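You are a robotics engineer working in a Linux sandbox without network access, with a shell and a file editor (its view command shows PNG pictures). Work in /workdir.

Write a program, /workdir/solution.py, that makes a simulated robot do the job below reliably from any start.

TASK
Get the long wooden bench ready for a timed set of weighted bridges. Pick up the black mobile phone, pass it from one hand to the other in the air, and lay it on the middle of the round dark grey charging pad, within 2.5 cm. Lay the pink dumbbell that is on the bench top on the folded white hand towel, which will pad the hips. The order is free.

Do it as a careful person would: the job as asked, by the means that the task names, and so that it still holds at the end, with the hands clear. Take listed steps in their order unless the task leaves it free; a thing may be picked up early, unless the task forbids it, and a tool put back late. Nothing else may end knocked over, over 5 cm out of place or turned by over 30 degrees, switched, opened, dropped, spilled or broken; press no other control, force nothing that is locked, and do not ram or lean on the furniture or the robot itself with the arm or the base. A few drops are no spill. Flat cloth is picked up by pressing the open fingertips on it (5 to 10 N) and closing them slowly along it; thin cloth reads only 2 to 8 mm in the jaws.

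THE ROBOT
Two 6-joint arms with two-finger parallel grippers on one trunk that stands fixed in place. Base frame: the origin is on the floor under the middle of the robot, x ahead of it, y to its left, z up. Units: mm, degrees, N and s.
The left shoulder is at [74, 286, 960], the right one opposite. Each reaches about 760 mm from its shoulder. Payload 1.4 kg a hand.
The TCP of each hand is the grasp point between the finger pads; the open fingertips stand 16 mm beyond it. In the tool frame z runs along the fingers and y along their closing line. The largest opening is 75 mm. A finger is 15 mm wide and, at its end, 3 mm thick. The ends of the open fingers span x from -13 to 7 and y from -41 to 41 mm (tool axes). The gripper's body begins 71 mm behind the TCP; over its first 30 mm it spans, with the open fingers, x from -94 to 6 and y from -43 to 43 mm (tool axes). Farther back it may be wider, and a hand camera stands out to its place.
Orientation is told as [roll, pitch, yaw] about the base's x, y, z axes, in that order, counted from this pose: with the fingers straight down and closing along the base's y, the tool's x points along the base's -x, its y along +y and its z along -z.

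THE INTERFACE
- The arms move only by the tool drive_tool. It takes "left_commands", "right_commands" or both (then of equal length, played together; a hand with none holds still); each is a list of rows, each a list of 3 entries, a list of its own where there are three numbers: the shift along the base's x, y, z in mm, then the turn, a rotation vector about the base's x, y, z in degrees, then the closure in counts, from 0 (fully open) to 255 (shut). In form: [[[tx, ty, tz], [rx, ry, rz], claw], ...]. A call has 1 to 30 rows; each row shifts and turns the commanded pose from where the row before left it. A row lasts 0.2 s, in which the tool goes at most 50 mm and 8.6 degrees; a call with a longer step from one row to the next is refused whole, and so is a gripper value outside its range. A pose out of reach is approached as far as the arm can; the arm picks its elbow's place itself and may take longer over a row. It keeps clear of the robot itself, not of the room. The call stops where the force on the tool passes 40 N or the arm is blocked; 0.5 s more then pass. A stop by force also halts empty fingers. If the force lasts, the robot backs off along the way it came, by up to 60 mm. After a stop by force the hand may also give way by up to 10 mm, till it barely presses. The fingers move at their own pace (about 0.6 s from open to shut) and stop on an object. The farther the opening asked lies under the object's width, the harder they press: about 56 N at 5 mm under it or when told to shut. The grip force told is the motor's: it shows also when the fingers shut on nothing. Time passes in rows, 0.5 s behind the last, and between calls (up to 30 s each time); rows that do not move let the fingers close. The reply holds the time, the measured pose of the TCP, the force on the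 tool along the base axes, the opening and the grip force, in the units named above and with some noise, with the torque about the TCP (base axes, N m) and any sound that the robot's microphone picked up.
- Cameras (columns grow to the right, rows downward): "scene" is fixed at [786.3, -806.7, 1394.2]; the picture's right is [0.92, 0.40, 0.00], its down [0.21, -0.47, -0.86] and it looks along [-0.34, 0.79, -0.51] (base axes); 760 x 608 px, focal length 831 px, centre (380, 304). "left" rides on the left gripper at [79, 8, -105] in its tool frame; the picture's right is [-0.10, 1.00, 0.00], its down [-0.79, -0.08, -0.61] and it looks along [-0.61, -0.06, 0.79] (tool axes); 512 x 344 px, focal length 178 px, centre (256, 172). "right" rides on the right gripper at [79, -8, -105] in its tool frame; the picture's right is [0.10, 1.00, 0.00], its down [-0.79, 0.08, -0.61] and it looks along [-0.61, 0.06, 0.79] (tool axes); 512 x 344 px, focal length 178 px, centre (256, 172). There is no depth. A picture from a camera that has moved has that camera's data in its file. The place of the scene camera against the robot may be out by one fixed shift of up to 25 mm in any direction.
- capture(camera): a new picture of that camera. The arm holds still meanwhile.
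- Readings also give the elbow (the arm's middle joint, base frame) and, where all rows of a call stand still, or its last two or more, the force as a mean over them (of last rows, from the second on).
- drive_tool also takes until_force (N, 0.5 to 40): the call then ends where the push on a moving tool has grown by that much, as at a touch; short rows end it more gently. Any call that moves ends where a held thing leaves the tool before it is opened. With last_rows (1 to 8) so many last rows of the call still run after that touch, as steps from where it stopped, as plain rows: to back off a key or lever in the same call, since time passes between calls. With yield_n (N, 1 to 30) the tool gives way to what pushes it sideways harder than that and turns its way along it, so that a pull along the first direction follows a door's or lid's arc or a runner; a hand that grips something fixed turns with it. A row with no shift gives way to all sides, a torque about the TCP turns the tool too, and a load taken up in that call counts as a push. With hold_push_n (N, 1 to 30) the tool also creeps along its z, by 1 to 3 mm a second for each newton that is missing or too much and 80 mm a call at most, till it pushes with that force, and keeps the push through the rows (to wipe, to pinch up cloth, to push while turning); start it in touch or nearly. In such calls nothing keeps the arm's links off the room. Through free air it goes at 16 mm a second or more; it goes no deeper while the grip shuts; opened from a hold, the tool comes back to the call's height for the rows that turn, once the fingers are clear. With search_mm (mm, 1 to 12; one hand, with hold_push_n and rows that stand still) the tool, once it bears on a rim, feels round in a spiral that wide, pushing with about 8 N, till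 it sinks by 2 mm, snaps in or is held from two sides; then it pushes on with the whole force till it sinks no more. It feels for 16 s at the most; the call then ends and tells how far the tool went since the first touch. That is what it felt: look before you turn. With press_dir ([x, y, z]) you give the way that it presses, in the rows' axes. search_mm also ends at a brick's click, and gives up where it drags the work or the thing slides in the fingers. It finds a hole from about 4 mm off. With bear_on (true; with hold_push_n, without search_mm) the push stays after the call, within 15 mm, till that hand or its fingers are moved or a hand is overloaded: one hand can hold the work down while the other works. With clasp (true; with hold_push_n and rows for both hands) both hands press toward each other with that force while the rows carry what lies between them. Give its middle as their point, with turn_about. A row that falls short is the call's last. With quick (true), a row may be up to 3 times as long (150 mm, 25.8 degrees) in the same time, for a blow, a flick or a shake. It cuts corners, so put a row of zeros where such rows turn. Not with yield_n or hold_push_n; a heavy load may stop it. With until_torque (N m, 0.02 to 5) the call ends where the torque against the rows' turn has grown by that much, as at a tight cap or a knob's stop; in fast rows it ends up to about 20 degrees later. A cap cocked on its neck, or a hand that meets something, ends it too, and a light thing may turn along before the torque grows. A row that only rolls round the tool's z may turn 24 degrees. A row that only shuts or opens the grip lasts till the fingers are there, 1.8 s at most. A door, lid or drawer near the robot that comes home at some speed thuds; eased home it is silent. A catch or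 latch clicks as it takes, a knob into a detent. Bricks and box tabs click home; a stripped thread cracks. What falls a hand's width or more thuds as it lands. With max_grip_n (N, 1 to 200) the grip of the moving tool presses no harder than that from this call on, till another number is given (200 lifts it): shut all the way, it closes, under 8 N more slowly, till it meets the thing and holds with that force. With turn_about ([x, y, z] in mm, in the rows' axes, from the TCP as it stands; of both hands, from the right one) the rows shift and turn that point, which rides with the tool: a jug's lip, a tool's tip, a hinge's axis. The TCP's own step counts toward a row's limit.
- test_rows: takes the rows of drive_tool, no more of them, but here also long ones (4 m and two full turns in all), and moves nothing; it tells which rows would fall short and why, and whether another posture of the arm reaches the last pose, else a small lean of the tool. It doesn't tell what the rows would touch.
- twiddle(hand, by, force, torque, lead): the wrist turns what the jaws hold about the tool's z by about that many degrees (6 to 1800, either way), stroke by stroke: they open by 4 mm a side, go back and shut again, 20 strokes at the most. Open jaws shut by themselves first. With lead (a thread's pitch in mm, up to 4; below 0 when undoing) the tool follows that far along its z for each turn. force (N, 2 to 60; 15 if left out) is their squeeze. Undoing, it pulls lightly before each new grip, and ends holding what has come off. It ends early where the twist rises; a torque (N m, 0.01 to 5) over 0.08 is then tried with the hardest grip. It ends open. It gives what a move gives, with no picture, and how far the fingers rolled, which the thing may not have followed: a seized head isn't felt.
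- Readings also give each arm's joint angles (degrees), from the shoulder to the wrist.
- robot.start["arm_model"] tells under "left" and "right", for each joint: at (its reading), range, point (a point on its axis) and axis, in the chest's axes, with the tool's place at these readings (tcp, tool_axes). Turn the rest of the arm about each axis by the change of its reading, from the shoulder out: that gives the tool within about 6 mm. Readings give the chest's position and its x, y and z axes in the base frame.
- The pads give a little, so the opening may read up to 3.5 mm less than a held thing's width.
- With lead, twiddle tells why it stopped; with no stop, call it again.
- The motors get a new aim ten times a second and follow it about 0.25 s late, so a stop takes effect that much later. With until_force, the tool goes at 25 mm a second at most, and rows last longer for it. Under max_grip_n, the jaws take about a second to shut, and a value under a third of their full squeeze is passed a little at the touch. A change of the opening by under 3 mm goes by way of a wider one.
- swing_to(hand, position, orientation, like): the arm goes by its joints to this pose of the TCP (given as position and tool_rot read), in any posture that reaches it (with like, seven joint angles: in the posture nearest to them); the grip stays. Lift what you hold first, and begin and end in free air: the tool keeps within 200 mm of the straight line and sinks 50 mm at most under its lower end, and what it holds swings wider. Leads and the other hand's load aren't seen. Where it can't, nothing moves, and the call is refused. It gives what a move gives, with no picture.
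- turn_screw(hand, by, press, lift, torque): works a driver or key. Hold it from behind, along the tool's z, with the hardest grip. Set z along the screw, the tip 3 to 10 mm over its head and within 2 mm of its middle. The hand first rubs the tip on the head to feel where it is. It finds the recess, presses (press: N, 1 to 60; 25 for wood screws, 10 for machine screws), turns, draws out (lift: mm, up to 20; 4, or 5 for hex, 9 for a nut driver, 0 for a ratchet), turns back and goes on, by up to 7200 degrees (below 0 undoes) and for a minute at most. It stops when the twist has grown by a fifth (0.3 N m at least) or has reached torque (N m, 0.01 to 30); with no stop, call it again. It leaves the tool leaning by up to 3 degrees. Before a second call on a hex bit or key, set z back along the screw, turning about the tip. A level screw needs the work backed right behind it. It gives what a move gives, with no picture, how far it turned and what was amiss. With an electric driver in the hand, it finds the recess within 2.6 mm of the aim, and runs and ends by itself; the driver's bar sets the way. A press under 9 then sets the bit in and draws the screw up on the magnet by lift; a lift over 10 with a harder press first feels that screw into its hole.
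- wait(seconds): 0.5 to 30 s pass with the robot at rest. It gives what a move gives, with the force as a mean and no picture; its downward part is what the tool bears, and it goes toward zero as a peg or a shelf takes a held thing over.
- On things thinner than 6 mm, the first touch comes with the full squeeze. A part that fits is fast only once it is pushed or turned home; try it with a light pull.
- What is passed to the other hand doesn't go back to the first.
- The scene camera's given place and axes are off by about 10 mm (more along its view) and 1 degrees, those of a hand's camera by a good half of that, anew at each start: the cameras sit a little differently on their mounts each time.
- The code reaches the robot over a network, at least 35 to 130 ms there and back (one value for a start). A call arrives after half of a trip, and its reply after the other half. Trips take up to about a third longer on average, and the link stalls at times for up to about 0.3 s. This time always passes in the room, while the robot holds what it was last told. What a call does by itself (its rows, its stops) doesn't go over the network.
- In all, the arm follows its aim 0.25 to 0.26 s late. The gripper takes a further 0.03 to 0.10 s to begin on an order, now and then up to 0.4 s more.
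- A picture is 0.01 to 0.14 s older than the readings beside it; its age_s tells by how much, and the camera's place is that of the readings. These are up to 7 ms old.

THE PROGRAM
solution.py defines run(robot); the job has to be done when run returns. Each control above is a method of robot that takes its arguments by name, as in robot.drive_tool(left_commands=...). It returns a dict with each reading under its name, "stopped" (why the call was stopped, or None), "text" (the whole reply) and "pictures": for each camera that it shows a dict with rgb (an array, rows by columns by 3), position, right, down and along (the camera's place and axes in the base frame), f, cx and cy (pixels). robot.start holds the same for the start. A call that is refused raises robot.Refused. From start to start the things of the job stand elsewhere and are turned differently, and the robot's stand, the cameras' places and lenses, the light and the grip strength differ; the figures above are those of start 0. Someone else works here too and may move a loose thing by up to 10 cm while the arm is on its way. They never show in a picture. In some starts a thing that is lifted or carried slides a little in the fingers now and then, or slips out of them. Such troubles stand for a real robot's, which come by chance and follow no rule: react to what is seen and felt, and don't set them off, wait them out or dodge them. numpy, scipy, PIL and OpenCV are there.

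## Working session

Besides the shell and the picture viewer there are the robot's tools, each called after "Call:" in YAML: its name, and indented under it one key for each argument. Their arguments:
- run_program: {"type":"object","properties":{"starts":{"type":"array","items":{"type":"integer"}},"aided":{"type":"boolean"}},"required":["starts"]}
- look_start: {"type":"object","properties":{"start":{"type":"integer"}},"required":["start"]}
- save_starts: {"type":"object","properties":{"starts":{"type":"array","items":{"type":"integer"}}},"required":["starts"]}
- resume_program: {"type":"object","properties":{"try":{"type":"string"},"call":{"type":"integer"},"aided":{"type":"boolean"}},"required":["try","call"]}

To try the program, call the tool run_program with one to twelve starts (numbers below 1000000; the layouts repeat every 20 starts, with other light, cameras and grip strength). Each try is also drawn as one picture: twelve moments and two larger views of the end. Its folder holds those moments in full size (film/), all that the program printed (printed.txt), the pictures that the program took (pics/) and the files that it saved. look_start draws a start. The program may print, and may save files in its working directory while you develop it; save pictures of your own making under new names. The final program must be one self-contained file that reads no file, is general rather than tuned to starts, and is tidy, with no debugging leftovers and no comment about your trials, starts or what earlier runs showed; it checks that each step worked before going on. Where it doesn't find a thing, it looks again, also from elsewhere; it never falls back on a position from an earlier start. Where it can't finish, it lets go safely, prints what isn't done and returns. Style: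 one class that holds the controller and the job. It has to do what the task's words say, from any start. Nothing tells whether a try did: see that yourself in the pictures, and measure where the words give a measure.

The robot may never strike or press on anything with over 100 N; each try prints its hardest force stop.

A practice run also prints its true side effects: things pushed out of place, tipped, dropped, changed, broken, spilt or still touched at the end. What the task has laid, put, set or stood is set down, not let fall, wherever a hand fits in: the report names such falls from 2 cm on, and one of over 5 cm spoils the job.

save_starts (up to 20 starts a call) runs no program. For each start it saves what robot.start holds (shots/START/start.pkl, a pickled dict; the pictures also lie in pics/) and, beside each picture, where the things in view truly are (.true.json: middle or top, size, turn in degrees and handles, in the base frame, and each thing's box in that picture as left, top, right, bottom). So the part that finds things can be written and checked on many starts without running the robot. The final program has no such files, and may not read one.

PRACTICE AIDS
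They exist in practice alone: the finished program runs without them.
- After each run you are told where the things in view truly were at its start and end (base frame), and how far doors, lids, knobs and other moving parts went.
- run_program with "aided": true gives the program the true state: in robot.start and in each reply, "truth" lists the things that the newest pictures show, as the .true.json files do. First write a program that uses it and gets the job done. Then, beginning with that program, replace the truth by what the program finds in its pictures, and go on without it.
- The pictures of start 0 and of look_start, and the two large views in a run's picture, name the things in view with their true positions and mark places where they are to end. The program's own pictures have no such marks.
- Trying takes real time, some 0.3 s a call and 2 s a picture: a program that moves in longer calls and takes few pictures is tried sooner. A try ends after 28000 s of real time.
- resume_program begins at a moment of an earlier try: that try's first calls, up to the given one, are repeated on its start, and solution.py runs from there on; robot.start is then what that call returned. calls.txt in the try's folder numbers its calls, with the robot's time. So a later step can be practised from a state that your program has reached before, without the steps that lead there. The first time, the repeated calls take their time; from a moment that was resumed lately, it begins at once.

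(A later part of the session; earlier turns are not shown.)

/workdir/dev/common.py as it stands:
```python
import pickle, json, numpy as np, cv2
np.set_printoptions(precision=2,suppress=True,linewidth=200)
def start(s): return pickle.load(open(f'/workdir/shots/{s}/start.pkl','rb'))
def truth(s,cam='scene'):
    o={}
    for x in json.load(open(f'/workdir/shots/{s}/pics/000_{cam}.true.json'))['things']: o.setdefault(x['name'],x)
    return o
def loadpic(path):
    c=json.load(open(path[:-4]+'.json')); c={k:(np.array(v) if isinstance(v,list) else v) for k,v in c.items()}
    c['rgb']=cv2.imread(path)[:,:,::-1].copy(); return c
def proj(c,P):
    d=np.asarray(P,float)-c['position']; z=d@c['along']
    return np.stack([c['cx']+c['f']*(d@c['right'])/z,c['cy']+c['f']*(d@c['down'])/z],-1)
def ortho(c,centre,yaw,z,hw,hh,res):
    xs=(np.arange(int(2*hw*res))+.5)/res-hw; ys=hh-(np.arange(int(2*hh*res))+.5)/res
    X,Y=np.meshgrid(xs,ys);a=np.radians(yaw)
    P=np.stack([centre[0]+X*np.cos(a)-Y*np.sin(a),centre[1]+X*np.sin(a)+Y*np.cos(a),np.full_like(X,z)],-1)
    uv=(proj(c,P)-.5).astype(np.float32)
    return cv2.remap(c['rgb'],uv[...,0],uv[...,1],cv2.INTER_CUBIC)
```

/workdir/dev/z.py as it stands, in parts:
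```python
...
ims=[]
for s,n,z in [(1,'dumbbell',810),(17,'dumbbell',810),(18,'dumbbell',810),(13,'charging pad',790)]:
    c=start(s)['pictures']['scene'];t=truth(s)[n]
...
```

View /workdir/out/t.jpg

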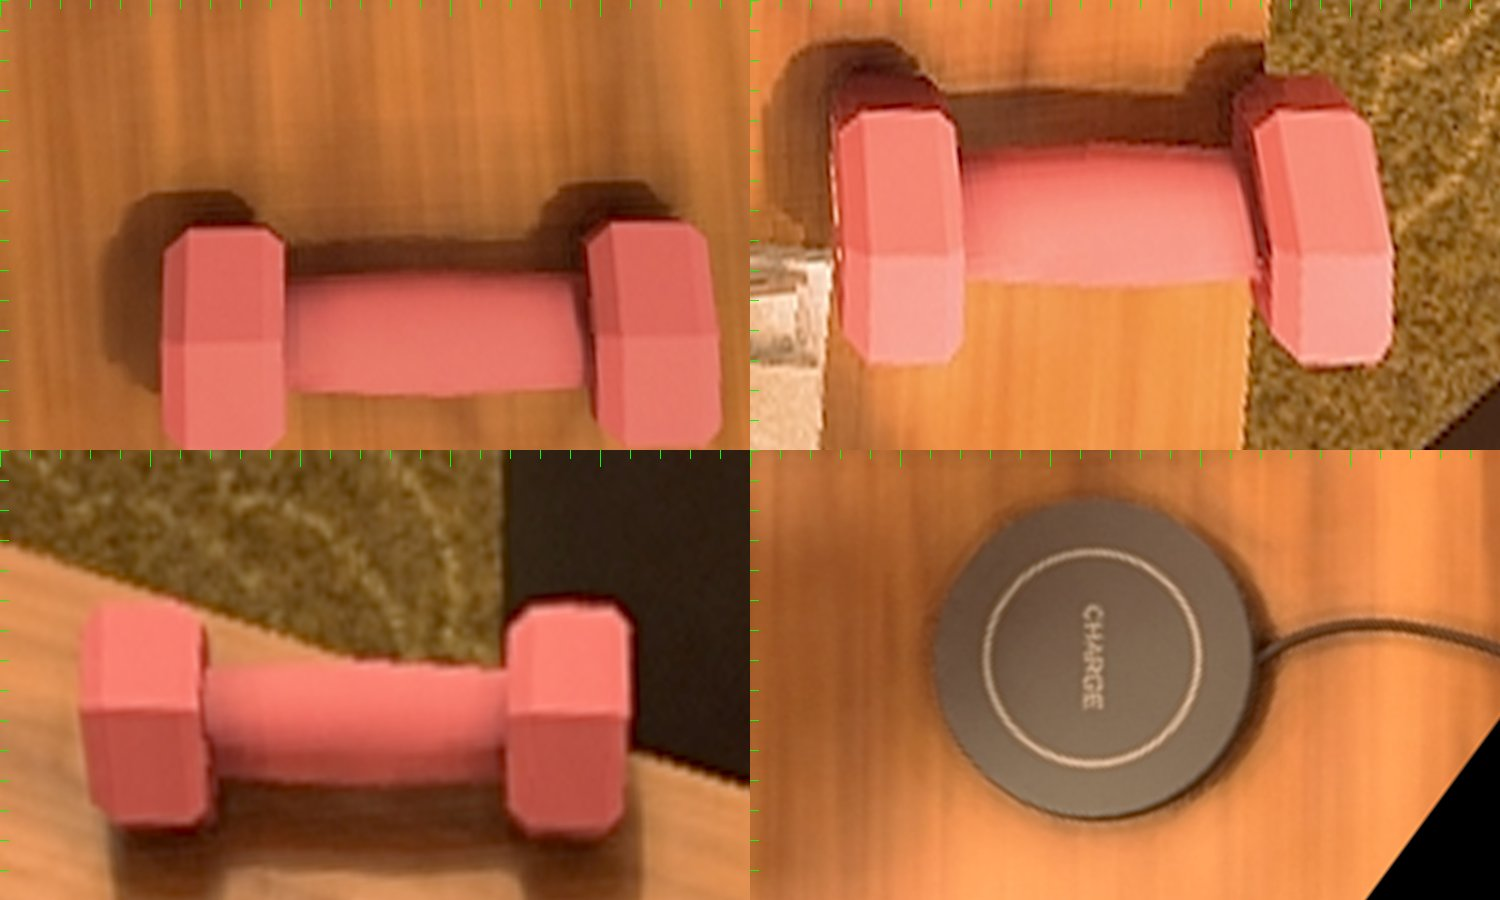

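```bash
cd /workdir/dev; cat > p1.py <<'E'
"""Lay the dumbbell on the towel; pass the phone from hand to hand and lay it on the charging pad.

Things are found by fitting their outlines to the pictures. The scene camera gives rough places;
every grasp and set-down is then steered by the camera of the hand that does it, calibrated against
that hand's own fingers. Poses are 4x4 matrices in the base frame, in mm and degrees.
"""
import itertools

import cv2
import numpy as np
from scipy.spatial.transform import Rotation

BENCH_Z = 780.0
UP = np.array([0.0, 0.0, 1.0])
SIDE = {"left": 1.0, "right": -1.0}


# ---------------------------------------------------------------- poses

def make_pose(position=(0, 0, 0), yaw=0.0, pitch=0.0, roll=0.0):
    pose = np.eye(4)
    pose[:3, :3] = Rotation.from_euler("xyz", [roll, pitch, yaw], degrees=True).as_matrix()
    pose[:3, 3] = position
    return pose


FINGERS_DOWN = make_pose(pitch=180)


def tool_pose(position, yaw=0.0, lean=0.0):
    """Fingers down, leaning forward by `lean`, with forward turned by `yaw`."""
    return make_pose(position, yaw, -lean) @ FINGERS_DOWN


def carry(pose, points):
    return np.asarray(points, float) @ pose[:3, :3].T + pose[:3, 3]


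def nudged(pose, step):
    """The pose shifted by step[:3] and turned about its own origin by the rotation vector step[3:]."""
    out = pose.copy()
    out[:3, 3] += step[:3]
    if len(step) > 3:
        out[:3, :3] = Rotation.from_rotvec(step[3:], degrees=True).as_matrix() @ pose[:3, :3]
    return out


def step_between(start, end):
    turn = Rotation.from_matrix(end[:3, :3] @ start[:3, :3].T).as_rotvec(degrees=True)
    return np.r_[end[:3, 3] - start[:3, 3], turn]


def yaw_of(pose):
    return np.degrees(np.arctan2(pose[1, 0], pose[0, 0]))


def slope_of(pose):
    return np.degrees(np.arccos(np.clip(pose[2, 2], -1, 1)))


def wrap(angle):
    return (angle + 180.0) % 360.0 - 180.0

E
cat > p2.py <<'E'

# ---------------------------------------------------------------- shapes (lists of convex parts)

def ring(radius, count):
    angle = np.arange(count) * 2 * np.pi / count
    return radius * np.c_[np.cos(angle), np.sin(angle)]


def along_x(*sections):
    return np.vstack([np.c_[np.full(count, x), ring(radius, count)] for x, radius, count in sections])


def box(xs, ys, zs):
    return np.array(list(itertools.product(xs, ys, zs)), float)


SCREEN = [box((-53.5, 42.5), (-27, 27), (5,))]
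PHONE_KEYS = box((50, 56), (-19, -8, 8, 19), (6,))
PAD = [np.vstack([np.c_[ring(54, 36), np.full(36, z)] for z in (-5, 5)])]
TOWEL = [box((-125, 125), (-215, 215), (0,))]
DUMBBELL = [along_x((-50, 15, 16), (0, 17, 16), (50, 15, 16))] + [
    along_x((50 * s, 29, 6), (55 * s, 34.6, 6), (84 * s, 34.6, 6), (89 * s, 29, 6)) for s in (-1, 1)]
REST_Z = {"phone": BENCH_Z + 5, "pad": BENCH_Z + 5, "towel": BENCH_Z + 15, "dumbbell": BENCH_Z + 30}

# The outlines of the open left fingers as their camera sees them (tool axes); the right hand is the mirror image.
FINGER_OUTLINES = [
    np.array([[-49.3, -62.0, -61.5], [6.6, -62.0, -61.5], [6.5, -62.0, -53.4], [6.3, -44.6, -11.2],
              [5.6, -40.5, 15.6], [7.9, -37.5, 15.2], [-4.5, -37.5, 16.5], [-16.8, -37.5, 3.1],
              [-60.5, -40.8, -42.3]]),
    np.array([[-42.8, 39.6, -27.4], [-15.9, 37.5, 0.3], [-3.5, 37.5, 14.0], [7.3, 37.5, 14.0],
              [6.8, 40.2, 14.8], [6.3, 45.2, -11.2], [5.9, 60.5, -46.8], [5.2, 61.9, -50.9],
              [3.7, 63.1, -68.4], [-27.8, 59.7, -70.2]])]


def nominal_mount(hand):
    """The hand camera's pose in the tool frame, by design."""
    side = SIDE[hand]
    right, along = np.array([-0.0976 * side, 0.9952, 0.0]), np.array([-0.6093, -0.0598 * side, 0.7907])
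    mount = make_pose((79.3, 7.8 * side, -103.8))
    mount[:3, :3] = Rotation.from_matrix(np.c_[right, np.cross(along, right), along]).as_matrix()
    return mount


def finger_outlines(hand, width=75.0):
    shut = (75.0 - width) / 2
    return [(line + [0, way * shut, 0]) * [1, SIDE[hand], 1] for line, way in zip(FINGER_OUTLINES, (1, -1))]


# ---------------------------------------------------------------- pictures

def make_view(picture, pose=None):
    """A picture with its camera's pose and the channels in which the things stand out."""
    if pose is None:
        pose = make_pose(picture["position"])
        axes = np.c_[picture["right"], picture["down"], picture["along"]]
        pose[:3, :3] = Rotation.from_matrix(axes).as_matrix()
    rgb = cv2.GaussianBlur(picture["rgb"].astype(np.float32), (0, 0), 0.6)
    red, green, blue = np.log(rgb + 12).transpose(2, 0, 1)
    pale = blue - red
    return {"pose": pose, "f": picture["f"], "centre": np.array([picture["cx"], picture["cy"]]),
            "free": np.ones(red.shape, np.float32), "pale": pale,
            "blue": rgb[..., 2] / 150, "dark": -rgb[..., 0] / 80,
            "pink": np.clip((red - 2 * green + blue) / 0.7, 0, 1.2) * np.clip((rgb[..., 2] - 8) / 12, 0, 1),
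            "grey": np.minimum(pale, -0.3) - red / 1.5,
            "white": np.minimum(pale, -0.4) + np.minimum(blue, 4.8)}


def project(view, points):
    local = (points - view["pose"][:3, 3]) @ view["pose"][:3, :3]
    return view["centre"] + view["f"] * local[..., :2] / np.maximum(local[..., 2:], 1.0)


def rays(view, pixels):
    flat = (np.asarray(pixels, float) - view["centre"]) / view["f"]
    return np.c_[flat, np.ones(len(flat))] @ view["pose"][:3, :3].T


def sample(image, pixels, outside=None):
    grid = (pixels - 0.5).astype(np.float32).reshape(-1, pixels.shape[-2], 2)
    border = cv2.BORDER_REPLICATE if outside is None else cv2.BORDER_CONSTANT
    values = cv2.remap(image, grid, None, cv2.INTER_LINEAR, borderMode=border, borderValue=outside or 0)
    return values.reshape(pixels.shape[:-1])


def blank_out(view, pixels, margin=3):
    polygon = np.clip(pixels, -3000, 3000).round().astype(np.int32)
    cv2.fillPoly(view["free"], [polygon], 0)
    cv2.polylines(view["free"], [polygon], True, 0, 2 * margin + 1)


def edge_points(view, pose, lines, spacing):
    """Points along clockwise lines (object frame), with their outward normals in the picture."""
    points, normals = [], []
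    for line in lines:
        pixels = project(view, carry(pose, line))
        legs = np.diff(pixels, axis=0)
        lengths = np.maximum(np.linalg.norm(legs, axis=1), 1e-6)
        ends = np.cumsum(lengths)
        count = int(np.clip(ends[-1] / spacing, 4, 200))
        at = (np.arange(count) + 0.5) * ends[-1] / count
        leg = np.searchsorted(ends, at)
        back = ((ends[leg] - at) / lengths[leg])[:, None]
        points.append(line[leg] * back + line[leg + 1] * (1 - back))
        normals.append(legs[leg, ::-1] * [1, -1] / lengths[leg, None])
    return np.vstack(points), np.vstack(normals)


def silhouette(view, pose, parts, spacing=3.0):
    """Edge points on the outline of a union of convex parts."""
    hulls = []
    for part in parts:
        pixels = project(view, carry(pose, part)).astype(np.float32)
        order = cv2.convexHull(pixels, returnPoints=False).ravel()
        hulls.append((part[np.r_[order, order[0]]], pixels[order]))
    points, normals = [], []
    for line, own in hulls:
        spots, outward = edge_points(view, pose, [line], spacing)
        beside = project(view, carry(pose, spots)) + 1.5 * outward
        seen = [all(cv2.pointPolygonTest(hull, tuple(pixel), False) < 0 for _, hull in hulls if hull is not own)
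                for pixel in beside]
        points.append(spots[seen])
        normals.append(outward[seen])
    return np.vstack(points), np.vstack(normals)


def find_edges(image, pixels, normals, reach):
    """Along each normal: where the image falls most steeply, and by how much it falls there."""
    offsets = np.arange(-reach - 1, reach + 1.01, 0.25)
    profile = sample(image, pixels[:, None] + offsets[:, None] * normals[:, None])
    fall = profile[:, :-8] - profile[:, 8:]
    peak = np.clip(fall.argmax(1), 1, fall.shape[1] - 2)
    before, top, after = (fall[np.arange(len(peak)), peak + k] for k in (-1, 0, 1))
    between = np.clip(0.5 * (before - after) / np.minimum(before - 2 * top + after, -1e-6), -1, 1)
    return offsets[peak + 4] + 0.25 * between, top


def solve_pose(pose, misfit, prior, spread, rounds=3, robust=True):
    """Gauss-Newton on misfit(pose), pulled toward the prior by 1 / spread."""
    for _ in range(rounds):
        now = misfit(pose)
        slope = np.array([misfit(nudged(pose, 0.02 * axis)) - now for axis in np.eye(6)]).T / 0.02
        trust = 1 / (1 + now ** 2) if robust else np.ones(len(now))
        pull = 1 / np.square(spread)
        stiffness = slope.T @ (slope * trust[:, None]) + np.diag(pull)
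        pose = nudged(pose, -np.linalg.solve(stiffness, slope.T @ (trust * now) + pull * step_between(prior, pose)))
    return pose


def fit_outline(view, channel, outline, pose, prior, spread, reaches=(6, 4, 3, 2, 2), slack=1.0):
    """Draws a pose onto the edges. Returns it, the share of the seen outline that fits, and the share seen."""
    for reach in reaches:
        points, normals = outline(pose)
        pixels = project(view, carry(pose, points))
        seen = sample(view["free"], pixels, outside=0) > 0.99
        if seen.sum() < 10:
            return pose, 0.0, 0.0
        points, normals, pixels = points[seen], normals[seen], pixels[seen]
        offset, fall = find_edges(view[channel], pixels, normals, reach)
        edges = pixels + offset[:, None] * normals
        weight = np.clip(fall / 0.2 - 0.4, 0, 1) / (slack * reach / 2)

        def gap(trial):
            return ((project(view, carry(trial, points)) - edges) * normals).sum(1)

        pose = solve_pose(pose, lambda trial: gap(trial) * weight, prior, spread)
    return pose, float(np.mean((np.abs(gap(pose)) < slack) & (fall > 0.14))), float(seen.mean())


def calibrate_mount(hand, pictures):
    """The camera's pose in the tool frame and how well it fits, from pictures of the open fingers."""
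    view = make_view(pictures[0], np.eye(4))
    view["dark"] = np.min([make_view(picture, np.eye(4))["dark"] for picture in pictures], axis=0)
    mount = nominal_mount(hand)
    lines = [carry(np.linalg.inv(mount), line[::int(SIDE[hand])]) for line in finger_outlines(hand)]
    points, normals = edge_points(view, np.eye(4), lines, 3.0)
    shifts = box(np.arange(-14, 14.1, 1.5), np.arange(-14, 14.1, 1.5), np.arange(-26, 26.1, 2))
    pixels = project(view, points + shifts[:, None])
    contrast = sample(view["dark"], pixels - 2.5 * normals) - sample(view["dark"], pixels + 2.5 * normals)
    guess = make_pose(shifts[np.clip(contrast, -0.6, 0.6).mean(1).argmax()])
    error, fit, _ = fit_outline(view, "dark", lambda pose: edge_points(view, pose, lines, 3.0), guess, np.eye(4),
                                [10, 10, 20, 0.8, 0.8, 0.8], reaches=(4, 3, 2, 2), slack=0.8)
    return mount @ np.linalg.inv(error), fit


def search_outline(view, channel, parts, places, yaws, probe, keep=3):
    """The level poses, among places x yaws, at which the inside stands out best against the outside."""
    pixels = project(view, places)
    places = places[np.all((pixels > -20) & (pixels < 2 * view["centre"] + 20), axis=1)][:30000]
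    if not len(places):
        return []
    scores = []
    for yaw in yaws:
        model = make_pose(np.median(places, axis=0), yaw)
        points, normals = silhouette(view, model, parts)
        some = np.linspace(0, len(points), 36, endpoint=False).astype(int)
        points, normals = carry(model, points[some]), normals[some]
        pixels = project(view, points)
        outward = rays(view, pixels + normals) - rays(view, pixels)
        outward *= probe / np.linalg.norm(outward, axis=1)[:, None]
        inner, outer = (project(view, places[:, None] + (points - model[:3, 3] + way * outward)) for way in (-1, 1))
        contrast = np.clip(sample(view[channel], inner) - sample(view[channel], outer), -0.7, 0.7)
        seen = sample(view["free"], inner, outside=0) * sample(view["free"], outer, outside=0)
        scores.append((contrast * seen + 0.15 * (1 - seen)).mean(1))
    scores = np.array(scores)
    best_yaw, scores = scores.argmax(0), scores.max(0)
    found = []
    for _ in range(keep):
        best = scores.argmax()
        found.append(make_pose(places[best], yaws[best_yaw[best]]))
        scores[np.linalg.norm(places - places[best], axis=1) < 40] = -1
    return found


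# shape, channel, yaws, grid step, probe depth (mm), edge slack (px), least fit
SEARCHES = {"dumbbell": (DUMBBELL, "pink", np.arange(0, 180, 10), 8, 7, 2.0, 0.6),
            "pad": (PAD, "grey", [0], 5, 5, 1.5, 0.65),
            "towel": (TOWEL, "white", np.arange(0, 180, 6), 14, 16, 6.0, 0.5)}


def find_thing(view, name, near, radius, spread, lift=0.0):
    """The pose of the dumbbell, pad or towel within `radius` of `near`, or None."""
    parts, channel, yaws, step, probe, slack, least = SEARCHES[name]
    rest = REST_Z[name] + lift
    across = np.arange(-radius, radius + 1, step)
    heights = [rest] if radius > 200 else rest + np.array([-18, -6, 6, 18])
    places = box(near[0] + across, near[1] + across, heights)
    places = places[np.linalg.norm(places[:, :2] - near[:2], axis=1) <= radius]
    best, best_score = None, 0.0
    for guess in search_outline(view, channel, parts, places, yaws, probe):
        prior = make_pose([*guess[:2, 3], rest], yaw_of(guess))
        pose, fit, seen = fit_outline(view, channel, lambda pose: silhouette(view, pose, parts), guess, prior, spread,
                                      reaches=(10, 7, 5, 4, 3) if slack < 3 else (14, 10, 8), slack=min(slack, 3.0))
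        plausible = abs(pose[2, 3] - rest) < 40 and abs(pose[2, 0]) < 0.25
        if plausible and fit >= least and seen >= 0.5 and fit * seen > best_score:
            best, best_score = pose, fit * seen
    return best


def screen_corners(view):
    """For each bright bluish-white patch, the four corners of a quadrilateral that fills it."""
    for palest in (0.02, -0.08, -0.2):
        mask = ((view["pale"] > palest) & (view["blue"] > 0.7)).astype(np.uint8)
        mask = cv2.morphologyEx(mask, cv2.MORPH_CLOSE, np.ones((2, 2), np.uint8))
        contours = cv2.findContours(mask, cv2.RETR_EXTERNAL, cv2.CHAIN_APPROX_SIMPLE)[0]
        hulls = sorted((cv2.convexHull(contour) for contour in contours), key=cv2.contourArea, reverse=True)
        for hull in hulls[:6]:
            if cv2.contourArea(hull) < 120 or len(hull) < 4:
                continue
            corners = hull[:, 0].astype(float)
            while len(corners) > 4:
                a, b = np.roll(corners, 1, 0) - corners, np.roll(corners, -1, 0) - corners
                corners = np.delete(corners, np.abs(a[:, 0] * b[:, 1] - a[:, 1] * b[:, 0]).argmin(), 0)
            yield corners


def find_phone(view, expected, spread):
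    """The pose of the phone, screen up and with its keys toward +x, or None."""
    corners_3d = SCREEN[0][[0, 1, 3, 2]]
    guesses = [expected]
    for corners in screen_corners(view):
        middle = rays(view, [corners.mean(0)])[0]
        distance = np.linalg.norm(expected[:3, 3] - view["pose"][:3, 3])
        for turn in range(2):
            target = np.roll(corners, turn, 0)
            solved, rotation, shift = cv2.solvePnP(corners_3d, (target - view["centre"]) / view["f"], np.eye(3), None,
                                                   flags=cv2.SOLVEPNP_SQPNP)
            if not solved:
                continue
            long_side = view["pose"][:3, :3] @ cv2.Rodrigues(rotation)[0][:, 0]
            guess = make_pose(carry(view["pose"], shift.ravel()), np.degrees(np.arctan2(long_side[1], long_side[0])))

            def corner_misfit(pose):
                return (project(view, carry(pose, corners_3d)) - target).ravel() / 2

            guess = solve_pose(guess, corner_misfit, level_prior(guess, expected), spread, rounds=5, robust=False)
            if np.abs(corner_misfit(guess)).max() < 5:
                guesses.append(guess)
    best, best_score = None, 0.0
    for guess in guesses:
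        pose, fit, seen = fit_outline(view, "blue", lambda pose: silhouette(view, pose, SCREEN, 2.0), guess,
                                      level_prior(guess, expected), spread, reaches=(5, 3, 2, 2, 1.5), slack=0.6)
        odd = np.abs(step_between(level_prior(pose, expected), pose) / spread).max()
        if fit >= 0.7 and seen >= 0.55 and odd < 6 and fit * seen - 0.02 * odd > best_score and is_screen(view, pose):
            best, best_score = pose, fit * seen - 0.02 * odd
    if best is None:
        return None
    turned = best @ make_pose((2 * SCREEN[0][:, 0].mean(), 0, 0), 180)
    return max((best, turned), key=lambda pose: sample(view["blue"], project(view, carry(pose, PHONE_KEYS))).mean())


def level_prior(guess, expected):
    """The expected pose, slid and turned within its own plane to where the guess lies."""
    local = np.linalg.inv(expected) @ guess
    return expected @ make_pose([*local[:2, 3], 0], yaw_of(local))


def is_screen(view, pose):
    """Bright, nearly colourless and with dark print on it."""
    pixels = project(view, carry(pose, box(np.arange(-45, 36, 2.5), np.arange(-20, 21, 4), (5,))))
    blue = sample(view["blue"], pixels)
    return np.median(sample(view["pale"], pixels)) > -0.15 and np.median(blue) > 0.8 and blue.min() < 0.85 * blue.max()

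E
cat p1.py p2.py > vis.py
cat > test_scene.py <<'E'
import sys,time
from common import *
from vis import *
SP=np.array([1e3,1e3,1,.3,.3,1e3])
for s in map(int,sys.argv[1:] or range(40)):
    d=start(s);t=truth(s);v=make_view(d['pictures']['scene']);t0=time.time();line=f'{s:2d}'
    for n,k in [('phone','mobile phone'),('dumbbell','dumbbell'),('pad','charging pad'),('towel','hand towel')]:
        p=find_phone(v,make_pose((450,0,785)),SP*[1,1,10,3,3,1]) if n=='phone' else find_thing(v,n,np.array([450,100.]),560,SP*[1,1,1 if n=='towel' else 6,1,1,1])
        if p is None: line+=f' {n} NONE!!!';continue
        e=p[:3,3]-(t[k].get('centre') or t[k]['top']);y=wrap(yaw_of(p)-t[k].get('yaw',t['charging pad']['yaw']))
        if n!='phone': y=wrap(2*y)/2
        line+=f' {n[:3]} {e[0]:4.0f}{e[1]:4.0f}{e[2]:4.0f}'+('' if n=='pad' else f' y{y:3.0f}')
    for h in ('left','right'):
        m,fit=calibrate_mount(h,[d['pictures'][h]]);line+=f' {fit:.2f}'
    print(line,f'{time.time()-t0:.1f}s',flush=True)
E
python3 test_scene.py 0 1 2 3 7 13 17
```

```text
 0 pho    6  -0  28 y -1 dum  -10  17  14 y -1 pad   -1  34   1 towel NONE!!! 0.92 0.88 4.4s
 1 pho  -15  33   4 y  1 dum  -19  32   7 y  1 pad  -15  43  -8 tow  -20  61   4 y  1 0.89 0.80 4.0s
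 2 pho   16   2 -11 y  1 dum   17   2  -6 y  0 pad   16   7  -6 tow   15   4   4 y  1 0.94 0.89 4.3s
 3 pho  -11  26   1 y -0 dum  -16  26  -3 y  1 pad  -15  34  -9 tow  -21  38   4 y  2 0.92 0.91 4.2s
 7 pho   -4  16   8 y  2 dum  -10  16  11 y  1 pad  -12  34  -4 towel NONE!!! 0.91 0.87 3.1s
13 pho    1   7  19 y -0 dum  -11   9  -3 y -1 pad  -13   8 -12 tow   -8   2   4 y -0 0.86 0.91 3.6s
17 pho   -3  10 -13 y -0 dum    3   5  -5 y -0 pad    5   7  -7 tow   15  -2   4 y  0 0.95 0.86 3.0s
```

```bash
cd /workdir/dev; python3 - <<'E'
import re
s=open('p2.py').read()
s=s.replace('''        found.append(make_pose(places[best], yaws[best_yaw[best]]))
''','''        found.append((make_pose(places[best], yaws[best_yaw[best]]), scores[best]))
''')
s=s.replace('''    """The level poses, among places x yaws, at which the inside stands out best against the outside."""''','''    """The level poses, among places x yaws, whose inside stands out best, each with its contrast."""''')
a=s.index('# shape, channel, yaws');b=s.index('def screen_corners')
s=s[:a]+'''def places_around(near, radius, step, heights):
    across = np.arange(-radius, radius + 1, step)
    places = box(near[0] + across, near[1] + across, heights)
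    return places[np.linalg.norm(places[:, :2] - near[:2], axis=1) <= radius]


def find_towel(view, near, radius):
    """The towel's outline is soft, so it is only searched for, first coarsely and then finely."""
    height = [REST_Z["towel"]]
    for pose, _ in search_outline(view, "white", TOWEL, places_around(near, radius, 16, height),
                                  np.arange(0, 180, 6), 22, keep=1):
        pose, contrast = search_outline(view, "white", TOWEL, places_around(pose[:3, 3], 28, 4, height),
                                        yaw_of(pose) + np.arange(-6, 7, 2), 14, keep=1)[0]
        print('towel',round(float(contrast),2),end=' ')
        if contrast > 0.3:
            return pose
    return None


# shape, channel, yaws, grid step (mm), probe depth (mm), edge slack (px)
SEARCHES = {"dumbbell": (DUMBBELL, "pink", np.arange(0, 180, 10), 8, 7, 2.0), "pad": (PAD, "grey", [0], 5, 5, 1.5)}


def find_solid(view, name, near, radius, spread):
    """The pose of the dumbbell or the pad within `radius` of `near`, or None."""
    parts, channel, yaws, step, probe, slack = SEARCHES[name]
    heights = near[2] + np.array([0] if radius > 250 else [-18, -6, 6, 18])
    best, best_score = None, 0.0
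    for guess, _ in search_outline(view, channel, parts, places_around(near, radius, step, heights), yaws, probe):
        prior = make_pose([*guess[:2, 3], near[2]], yaw_of(guess))
        pose, fit, seen = fit_outline(view, channel, lambda pose: silhouette(view, pose, parts), guess, prior, spread,
                                      reaches=(10, 7, 5, 4, 3), slack=slack)
        plausible = abs(pose[2, 3] - near[2]) < 45 and abs(pose[2, 0]) < 0.25
        DEBUG.append((name,fit,seen,plausible,pose[:3,3]))
        if plausible and fit >= 0.65 and seen >= 0.5 and fit * seen > best_score:
            best, best_score = pose, fit * seen
    return best


DEBUG=[]
'''+s[b:]
s=s.replace('''        middle = rays(view, [corners.mean(0)])[0]
        distance = np.linalg.norm(expected[:3, 3] - view["pose"][:3, 3])
''','')
open('p2.py','w').write(s)
E
cat p1.py p2.py > vis.py
cat > test_scene.py <<'E'
import sys,time
from common import *
from vis import *
SP=np.array([1e3,1e3,12,1,1,1e3])
for s in map(int,sys.argv[1:] or range(40)):
    d=start(s);t=truth(s);v=make_view(d['pictures']['scene']);t0=time.time();line=f'{s:2d}'
    for n,k in [('phone','mobile phone'),('dumbbell','dumbbell'),('pad','charging pad'),('towel','hand towel')]:
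        near=np.array([450,100.,REST_Z[n]]);DEBUG.clear()
        p=find_phone(v,make_pose(near),SP) if n=='phone' else find_towel(v,near,560) if n=='towel' else find_solid(v,n,near,560,SP)
        if p is None: line+=f' {n} NONE!!!';continue
        c=v['pose'][:3,3];q=c+(p[:3,3]-c)*(near[2]-c[2])/(p[2,3]-c[2])
        e=q-(t[k].get('centre') or t[k]['top']);y=wrap(yaw_of(p)-t[k].get('yaw',t['charging pad']['yaw']))
        if n!='phone': y=wrap(2*y)/2
        line+=f' {n[:2]}{e[0]:4.0f}{e[1]:4.0f}'+('' if n=='pad' else f' y{y:2.0f}')
        if DEBUG: line+=f' {DEBUG[0][1]:.2f}/{max([x[1] for x in DEBUG if np.linalg.norm(x[4]-p[:3,3])>30]+[0]):.2f}'
    print(line,flush=True)
E
python3 test_scene.py $(seq 0 19) > ../out/a.txt & python3 test_scene.py $(seq 20 39) > ../out/b.txt; wait; cat ../out/a.txt ../out/b.txt
```

```text
towel 0.65  0 ph -11  25 y-1 du -21  34 y-1 0.79/0.27 pa  -2  42 0.90/0.40 to -10  72 y 2
towel 0.7  1 ph -15  35 y 1 du -19  37 y 1 0.98/0.23 pa -15  41 0.98/0.36 to -24  48 y 2
towel 0.64  2 ph  18   8 y 1 du  20   4 y 0 0.96/0.20 pa  16   7 0.92/0.43 to  14  12 y 0
towel 0.7  3 ph -12  26 y-0 du -15  24 y 2 0.95/0.27 pa -14  31 0.98/0.33 to -26  26 y 0
towel 0.7  4 ph -13  19 y-1 du -15  25 y 0 0.87/0.31 pa -10  26 0.97/0.31 to -14  36 y 2
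towel 0.7  5 ph  13 -12 y-1 du  13 -11 y-0 0.99/0.43 pa  15 -10 0.98/0.22 to  18   0 y 2
towel 0.52  6 ph   8  25 y-1 du  10  21 y-1 0.97/0.30 pa   8  17 0.94/0.48 to   4  14 y 0
towel 0.54  7 ph  -7  21 y 2 du -16  25 y 1 0.94/0.34 pa -12  35 0.95/0.29 to -14  39 y-3
towel 0.7  8 ph -12  33 y-1 du -11  36 y-0 0.87/0.38 pa  -8  30 0.92/0.38 to -16  26 y 0
towel 0.7  9 ph  -5  -2 y-1 du  -7  -4 y-0 0.91/0.21 pa  -8  -4 0.92/0.38 to -10 -12 y 4
towel 0.7 10 ph -14  14 y-1 du -14  14 y-0 0.93/0.29 pa -14  11 0.95/0.27 to -18  10 y 2
towel 0.64 11 ph -11  -8 y-0 du -11  -9 y 0 0.96/0.20 pa -10  -9 0.98/0.37 to -14 -30 y 0
towel 0.7 12 ph -17  -1 y-1 du -19  -1 y 0 0.91/0.32 pa -17  -2 0.95/0.42 to -26 -16 y 0
towel 0.7 13 ph -12   7 y-0 du  -9   7 y-1 0.95/0.30 pa -11   7 0.94/0.26 to -16   2 y 0
towel 0.5 14 ph -18   6 y 1 du -19   5 y-0 0.83/0.20 pa -16   9 0.90/0.40 to -30  -4 y 2
towel 0.56 15 ph   8 -16 y 0 du   8 -14 y-1 0.90/0.29 pa  12 -16 0.94/0.36 to  14 -18 y-2
towel 0.59 16 ph   8 -18 y 1 du   7 -14 y-1 0.92/0.23 pa  13 -12 0.91/0.49 to  10 -12 y-2
towel 0.65 17 ph   7   3 y-1 du   7   3 y-0 0.97/0.22 pa   7   5 0.91/0.35 to   7   1 y 1
towel 0.69 18 ph  15  -2 y 0 du  16  -0 y-0 1.00/0.23 pa  16  -5 0.90/0.45 to  10   0 y 0
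towel 0.7 19 ph -29  17 y-0 du -30  22 y 1 0.83/0.28 pa -25  23 0.96/0.33 to -36  32 y 0
towel 0.51 20 ph   5 -28 y 1 du   4 -25 y-0 0.96/0.33 pa   8 -24 0.96/0.38 to  14 -32 y 0
towel 0.7 21 ph   9 -20 y 0 du   6 -22 y 1 0.94/0.21 pa   7 -20 0.91/0.35 to  -4 -28 y 0
towel 0.68 22 ph  25 -49 y-0 du  25 -37 y-1 0.97/0.26 pa  29 -46 0.92/0.49 to  30 -32 y 0
towel 0.7 23 ph -31 -13 y-0 du -34 -11 y 0 0.92/0.27 pa -28 -11 0.91/0.30 to -38 -18 y 0
towel 0.68 24 ph  -7   2 y-0 du -10   5 y-1 0.81/0.31 pa  -8   2 0.92/0.30 to -14  12 y 2
towel 0.7 25 ph -24  24 y-1 du -20  23 y-0 0.86/0.33 pa -18  21 0.86/0.44 to -22   0 y 2
towel 0.56 26 ph -14 -12 y 2 du -14  -6 y 1 0.97/0.27 pa -10  -2 0.97/0.52 to -16  -2 y 0
towel 0.67 27 ph  -1  20 y-1 du  -1  19 y 0 0.93/0.34 pa  -2  20 0.90/0.31 to  -2  23 y 1
towel 0.7 28 ph -32  11 y-0 du -32  14 y 0 0.91/0.32 pa -26  11 0.88/0.35 to -32   2 y 2
towel 0.7 29 ph  23  33 y-1 du  22  40 y 1 0.84/0.23 pa  29  39 0.93/0.34 to  26  48 y 2
towel 0.7 30 ph   0  11 y-1 du   2  11 y-1 0.97/0.32 pa   1   8 0.95/0.24 to   6  10 y 0
towel 0.7 31 ph   9  -4 y-0 du   7  -6 y 1 0.93/0.27 pa   4  -4 0.97/0.61 to   6 -22 y 2
towel 0.66 32 ph  -7   1 y-0 du -10   5 y 1 0.86/0.21 pa  -4   4 0.92/0.36 to  -2  20 y 0
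towel 0.7 33 ph  -3  22 y-0 du  -8  26 y 0 0.94/0.33 pa  -3  27 0.93/0.31 to  -8  22 y 2
towel 0.69 34 ph  14  20 y-1 du  14  24 y-0 0.93/0.22 pa  19  22 0.99/0.29 to  26  32 y 0
towel 0.44 35 ph   5  15 y 2 du   2  14 y 0 0.86/0.20 pa  -2  17 0.95/0.34 to  -6   2 y-2
towel 0.68 36 ph  26  15 y-1 du  28  16 y 0 0.80/0.21 pa  30  16 0.99/0.27 to  30  12 y 0
towel 0.7 37 ph  -8  -3 y-1 du  -9  -3 y 0 0.98/0.28 pa  -9  -3 0.98/0.35 to -14  -3 y 3
towel 0.6 38 ph -45  -6 y 0 du -47  -4 y 0 0.83/0.24 pa -39  -3 0.94/0.45 to -34  -4 y 0
towel 0.47 39 ph -11 -22 y 0 du -10 -20 y-1 0.90/0.26 pa  -5 -22 0.97/0.41 to  -8 -24 y 0
```

```bash
cd /workdir/dev; sed -i "/print('towel'/d" p2.py; cat > x1.py <<'E'

FREE = 1e3
class X:
    def __init__(self, robot):
        self.robot=robot; self.state=robot.start; self.grip={'left':0,'right':0}
        self.mount={}
        for h in SIDE:
            self.mount[h],fit=calibrate_mount(h,[robot.start['pictures'][h]]); print(h,'mount',fit,step_between(nominal_mount(h),self.mount[h]))
    def tool(self,h):
        r,p,y=self.state[h+'_tool_rot']; return make_pose(self.state[h+'_position'],y,p,r)@FINGERS_DOWN
    def drive(self,h,step,speed=30,rest=0,**kw):
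        n=int(max(1,np.ceil(max(np.linalg.norm(step[:3])/speed,np.linalg.norm(step[3:])/6))))
        rows=[[list(step[:3]/n),list(step[3:]/n),self.grip[h]]]*n+[[[0,0,0],[0,0,0],self.grip[h]]]*rest
        r=self.state=self.robot.drive_tool(**{h+'_commands':rows},**kw)
        print('  ',r['time_s'],h,'step',step,'at',r[h+'_position'],r[h+'_tool_rot'],'F',r[h+'_force'],'w',r[h+'_width'],r[h+'_grasp_force'],r['stopped'],[k for k in r if k not in self.robot.start and 'joints allow' not in k])
        for k in r:
            if k not in self.robot.start and 'joints allow' not in k: print('      ',k,r[k])
    def goto(self,h,pose,**kw): self.drive(h,step_between(self.tool(h),pose),**kw)
    def claw(self,h,c,**kw): self.grip[h]=c; self.drive(h,np.zeros(6),rest=1,**kw)
    def view(self,h):
        self.state=self.robot.capture(camera=h)
        v=make_view(self.state['pictures'][h],self.tool(h)@self.mount[h])
        a,b=[project(v,carry(self.tool(h),l)) for l in finger_outlines(h,self.state[h+'_width'])]
        blank_out(v,a,1);blank_out(v,b,1)
        return v
    def phone(self,h,exp,spread):
        p=find_phone(self.view(h),exp,spread)
        if p is None: print('no phone'); return None
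        l=np.linalg.inv(self.tool(h))@p
        print(h,'phone',p[:3,3],Rotation.from_matrix(p[:3,:3]).as_euler('xyz',True),'| tool in phone',np.linalg.inv(l)[:3,3],Rotation.from_matrix((np.linalg.inv(l)@FINGERS_DOWN)[:3,:3]).as_euler('xyz',True))
        return p
    def steer(self,h,ph,grasp,offs,spread):
        for off in offs:
            for i in range(4):
                self.goto(h,ph@nudged(grasp,np.array(off,float)),speed=15)
                new=self.phone(h,ph,spread)
                if new is None: return None
                ph=max((new,new@make_pose(yaw=180)),key=lambda p:p[:3,0]@ph[:3,0])
                e=step_between(np.linalg.inv(ph)@self.tool(h),nudged(grasp,np.array(off,float)))
                if np.all(np.abs(e)<[3,1,2,1,2,1]): break
        return ph
def run(robot):
    np.set_printoptions(precision=1,suppress=True,linewidth=250)
    x=X(robot); t={k['name']:k for k in robot.start['truth']}
    ph=make_pose(t['mobile phone']['centre'],t['mobile phone']['yaw'])
    SP=np.array([FREE,FREE,15,5,5,FREE])
    x.goto('left',tool_pose((300,300,1000),-20,20))
    g=tool_pose((-48,0,13),0,30)
    x.goto('right',ph@nudged(g,np.array([0,0,100.])))
    ph=x.steer('right',ph,g,[(0,0,60),(0,0,18),(0,0,0)],SP)
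    x.claw('right',255)
    ph=x.phone('right',ph,SP)
    x.drive('right',np.array([0,0,100.,0,0,0]),speed=15)
    held=np.linalg.inv(x.tool('right'))@x.phone('right',x.tool('right')@np.linalg.inv(g),SP)
    meet=make_pose((440,-60,890),80)
    x.goto('right',meet@np.linalg.inv(held),speed=20)
    ph=x.phone('right',x.tool('right')@held,SP)@make_pose(yaw=180)
    gl=tool_pose((-55,0,9),0,42)
    x.goto('left',ph@nudged(gl,np.array([-60,0,90.])))
    robot.capture(camera='scene')
    ph=x.steer('left',ph,gl,[(-30,0,50),(-10,0,22),(0,0,0)],SP)
    robot.capture(camera='scene')
    if ph is None: return
    x.claw('left',255)
    x.phone('left',ph,SP)
    x.claw('right',0)
    x.drive('right',np.r_[-60*x.tool('right')[:3,2],0,0,0],speed=15)
    ph=x.phone('left',ph,SP); ph=max((ph,ph@make_pose(yaw=180)),key=lambda p:p[1,0]*-1)
    held=np.linalg.inv(x.tool('left'))@ph
    x.goto('right',tool_pose((300,-400,1000),0,20))
    pad=np.array(t['charging pad']['centre'])
    goal=make_pose(pad+[0,0,10],-33)
    for up in (80,50,25):
        x.goto('left',nudged(goal,np.array([0,0,up]))@np.linalg.inv(held),speed=20)
        x.phone('left',x.tool('left')@held,SP)
        p=find_solid(x.view('left'),'pad',pad,140,SP); print('pad',DEBUG[-3:], None if p is None else (p[:3,3],p[:3,2]*57))
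        if p is not None: goal=level_prior(goal,p)@np.eye(4); goal[:3,3]=p[:3,3]+[0,0,10]
    x.goto('left',nudged(goal,np.array([0,0,15]))@np.linalg.inv(held),speed=20)
    for i in range(9): x.drive('left',np.array([0,0,-3.,0,0,0]),rest=2)
    x.phone('left',x.tool('left')@held,SP);robot.capture(camera='scene')
    x.claw('left',0)
    x.drive('left',np.array([0,0,70.,0,0,0]),speed=15);x.phone('left',goal,SP);robot.capture(camera='scene')
E
cat p1.py p2.py x1.py > ../solution.py
```

```text
(no output)
```

Call:
run_program:
  starts: [0]
  aided: true

```text
start 0: the program crashed; ended at 7 s after 4 calls; force stops 0; side effects: none; picture: runs/004_start0/film.png
truly, at the start (base frame, mm): mobile phone middle [443.0, -282.0, 785.0], turned 0.0 degrees; charging pad top [630.0, -80.0, 790.0], turned 0.0 degrees; dumbbell middle [335.0, -137.0, 810.0], turned -110.0 degrees; hand towel middle [560.0, 220.0, 791.0]; phone start key middle [496.0, -296.0, 790.0], slid to -0.0 (shut 0.0, open 1.0); phone reset key middle [496.0, -268.0, 790.0], slid to -0.0 (shut 0.0, open 1.0); trainer plunger middle [610.0, -530.0, 833.0], slid to -0.0 (shut 0.0, open 15.0); finger press trainer middle [610.0, -530.0, 797.0], turned 0.0 degrees; left bench drawer middle [503.0, 100.0, 649.0], slid to 0.0 (shut 0.0, open 360.0); middle bench drawer middle [503.0, -430.0, 649.0], slid to 0.0 (shut 0.0, open 360.0); timer dial middle [640.0, -370.0, 855.0], turned to -0.0 degrees (shut -45.0, open 45.0); charging pad middle [630.0, -80.0, 785.0], turned 0.0 degrees
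truly, at the end (base frame, mm): mobile phone middle [443.0, -282.0, 785.0], turned 0.0 degrees; charging pad top [630.0, -80.0, 790.0], turned 0.0 degrees; dumbbell middle [335.0, -137.0, 810.0], turned -110.0 degrees; hand towel middle [560.0, 220.0, 791.0]; phone start key middle [496.0, -296.0, 790.0], slid to -0.0 (shut 0.0, open 1.0); phone reset key middle [496.0, -268.0, 790.0], slid to -0.0 (shut 0.0, open 1.0); timer start key middle [635.0, -262.0, 844.0], slid to -0.0 (shut 0.0, open 2.0); timer reset key middle [635.0, -312.0, 844.0], slid to -0.0 (shut 0.0, open 2.0); interval timer middle [645.0, -320.0, 811.0], turned -90.0 degrees; timer dial middle [640.0, -370.0, 855.0], turned to -0.0 degrees (shut -45.0, open 45.0); middle bench drawer middle [503.0, -430.0, 649.0], slid to 0.0 (shut 0.0, open 360.0); charging pad middle [630.0, -80.0, 785.0], turned 0.0 degrees; trainer plunger middle [610.0, -530.0, 833.0], slid to -0.0 (shut 0.0, open 15.0); finger press trainer middle [610.0, -530.0, 797.0], turned 0.0 degrees; water bottle middle [800.0, -200.0, 886.0], turned -80.0 degrees; lid middle [800.0, -200.0, 990.0], turned -80.0 degrees
truly, parts that move: phone start key slides from 0 (shut) to 1 (open) mm: -0 at the start, -0 to -0 on the way, -0 at the end; phone reset key slides from 0 (shut) to 1 (open) mm: -0 at the start, -0 to -0 on the way, -0 at the end; trainer plunger slides from 0 (shut) to 15 (open) mm: -0 at the start, -0 to -0 on the way, -0 at the end; left bench drawer slides from 0 (shut) to 360 (open) mm: 0 at the start, 0 to 0 on the way, 0 at the end; middle bench drawer slides from 0 (shut) to 360 (open) mm: 0 at the start, 0 to 0 on the way, 0 at the end; timer dial turns from -45 (shut) to 45 (open) degrees: -0 at the start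, -0 to -0 on the way, -0 at the end; timer start key slides from 0 (shut) to 2 (open) mm: -0 at the start, -0 to -0 on the way, -0 at the end; timer reset key slides from 0 (shut) to 2 (open) mm: -0 at the start, -0 to -0 on the way, -0 at the end
left mount 0.9215686274509803 [ 0.3  0.5  1.4 -0.2  0.7  0.2]
right mount 0.8770949720670391 [  4.    2.8 -10.7   0.1   0.2  -0.2]
   3.2 left step [ 31.9 241.6   3.9  -3.3 -19.2 -19.6] at [300.2, 299.1, 998.8] [0.3, -19.5, -19.9] F [-1.0, -1.1, -1.2] w 75.0 0.0 None []
   5.8 right step [154.6 205.9 -96.2   0.7 -29.9   0.3] at [396.0, -282.8, 903.0] [0.5, -30.3, 0.1] F [2.6, -1.1, 2.4] w 75.2 0.1 None []
   7.2 right step [ -1.    0.8 -45.   -0.4   0.3  -0.4] at [395.4, -281.2, 857.8] [-0.4, -29.9, 0.0] F [-0.2, -1.3, 2.2] w 75.2 0.1 None []
Traceback (most recent call last):
  File "solution.py", line 427, in run
    ph=x.steer('right',ph,g,[(0,0,60),(0,0,18),(0,0,0)],SP)
  File "solution.py", line 413, in steer
    new=self.phone(h,ph,spread)
  File "solution.py", line 404, in phone
    p=find_phone(self.view(h),exp,spread)
                 ~~~~~~~~~^^^
  File "solution.py", line 399, in view
    v=make_view(self.state['pictures'][h],self.tool(h)@self.mount[h])
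                                          ~~~~~~~~~^^^
  File "solution.py", line 387, in tool
    r,p,y=self.state[h+'_tool_rot']; return make_pose(self.state[h+'_position'],y,p,r)@FINGERS_DOWN
          ~~~~~~~~~~^^^^^^^^^^^^^^^
KeyError: 'right_tool_rot'
```

```bash
cd /workdir/dev; python3 - <<'E'
s=open('x1.py').read()
s=s.replace("self.state=self.robot.capture(camera=h)\n        v=make_view(self.state['pictures'][h]","pic=self.robot.capture(camera=h)\n        v=make_view(pic['pictures'][h]")
s=s.replace("def run(robot):\n","def run(robot):\n    import sys; sys.stdout=open('log.txt','w',buffering=1)\n")
open('x1.py','w').write(s)
E
cat p1.py p2.py x1.py > ../solution.py
```

```text
(no output)
```

Call:
run_program:
  starts: [0]
  aided: true

```text
start 0: the program crashed; ended at 25 s after 30 calls; force stops 0; side effects: phone was dragged, not carried; picture: runs/005_start0/film.png
truly, at the start (base frame, mm): mobile phone middle [443.0, -282.0, 785.0], turned 0.0 degrees; charging pad top [630.0, -80.0, 790.0], turned 0.0 degrees; dumbbell middle [335.0, -137.0, 810.0], turned -110.0 degrees; hand towel middle [560.0, 220.0, 791.0]; phone start key middle [496.0, -296.0, 790.0], slid to -0.0 (shut 0.0, open 1.0); phone reset key middle [496.0, -268.0, 790.0], slid to -0.0 (shut 0.0, open 1.0); trainer plunger middle [610.0, -530.0, 833.0], slid to -0.0 (shut 0.0, open 15.0); finger press trainer middle [610.0, -530.0, 797.0], turned 0.0 degrees; left bench drawer middle [503.0, 100.0, 649.0], slid to 0.0 (shut 0.0, open 360.0); middle bench drawer middle [503.0, -430.0, 649.0], slid to 0.0 (shut 0.0, open 360.0); timer dial middle [640.0, -370.0, 855.0], turned to -0.0 degrees (shut -45.0, open 45.0); charging pad middle [630.0, -80.0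, 785.0], turned 0.0 degrees
truly, at the end (base frame, mm): mobile phone middle [354.0, -301.0, 785.0], turned 0.0 degrees; charging pad top [630.0, -80.0, 790.0], turned 0.0 degrees; dumbbell middle [335.0, -137.0, 810.0], turned -110.0 degrees; hand towel middle [560.0, 220.0, 791.0]; phone start key middle [406.0, -315.0, 790.0], slid to -0.0 (shut 0.0, open 1.0); phone reset key middle [406.0, -287.0, 790.0], slid to -0.0 (shut 0.0, open 1.0); timer reset key middle [635.0, -312.0, 844.0], slid to -0.0 (shut 0.0, open 2.0); timer start key middle [635.0, -262.0, 844.0], slid to -0.0 (shut 0.0, open 2.0); middle bench drawer middle [503.0, -430.0, 649.0], slid to 0.0 (shut 0.0, open 360.0); timer dial middle [640.0, -370.0, 855.0], turned to -0.0 degrees (shut -45.0, open 45.0); interval timer middle [645.0, -320.0, 811.0], turned -90.0 degrees; trainer plunger middle [610.0, -530.0, 833.0], slid to -0.0 (shut 0.0, open 15.0); finger press trainer middle [610.0, -530.0, 797.0], turned 0.0 degrees; charging pad middle [630.0, -80.0, 785.0], turned 0.0 degrees
truly, parts that move: phone start key slides from 0 (shut) to 1 (open) mm: -0 at the start, -0 to -0 on the way, -0 at the end; phone reset key slides from 0 (shut) to 1 (open) mm: -0 at the start, -0 to -0 on the way, -0 at the end; trainer plunger slides from 0 (shut) to 15 (open) mm: -0 at the start, -0 to -0 on the way, -0 at the end; left bench drawer slides from 0 (shut) to 360 (open) mm: 0 at the start, 0 to 0 on the way, 0 at the end; middle bench drawer slides from 0 (shut) to 360 (open) mm: 0 at the start, 0 to 0 on the way, 0 at the end; timer dial turns from -45 (shut) to 45 (open) degrees: -0 at the start, -0 to -0 on the way, -0 at the end; timer start key slides from 0 (shut) to 2 (open) mm: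 -0 at the start, -0 to -0 on the way, -0 at the end; timer reset key slides from 0 (shut) to 2 (open) mm: -0 at the start, -0 to -0 on the way, -0 at the end
Traceback (most recent call last):
  File "solution.py", line 432, in run
    held=np.linalg.inv(x.tool('right'))@x.phone('right',x.tool('right')@np.linalg.inv(g),SP)
         ~~~~~~~~~~~~~~~~~~~~~~~~~~~~~~^~~~~~~~~~~~~~~~~~~~~~~~~~~~~~~~~~~~~~~~~~~~~~~~~~~~~
ValueError: matmul: Input operand 1 does not have enough dimensions (has 0, gufunc core with signature (n?,k),(k,m?)->(n?,m?) requires 1)
```

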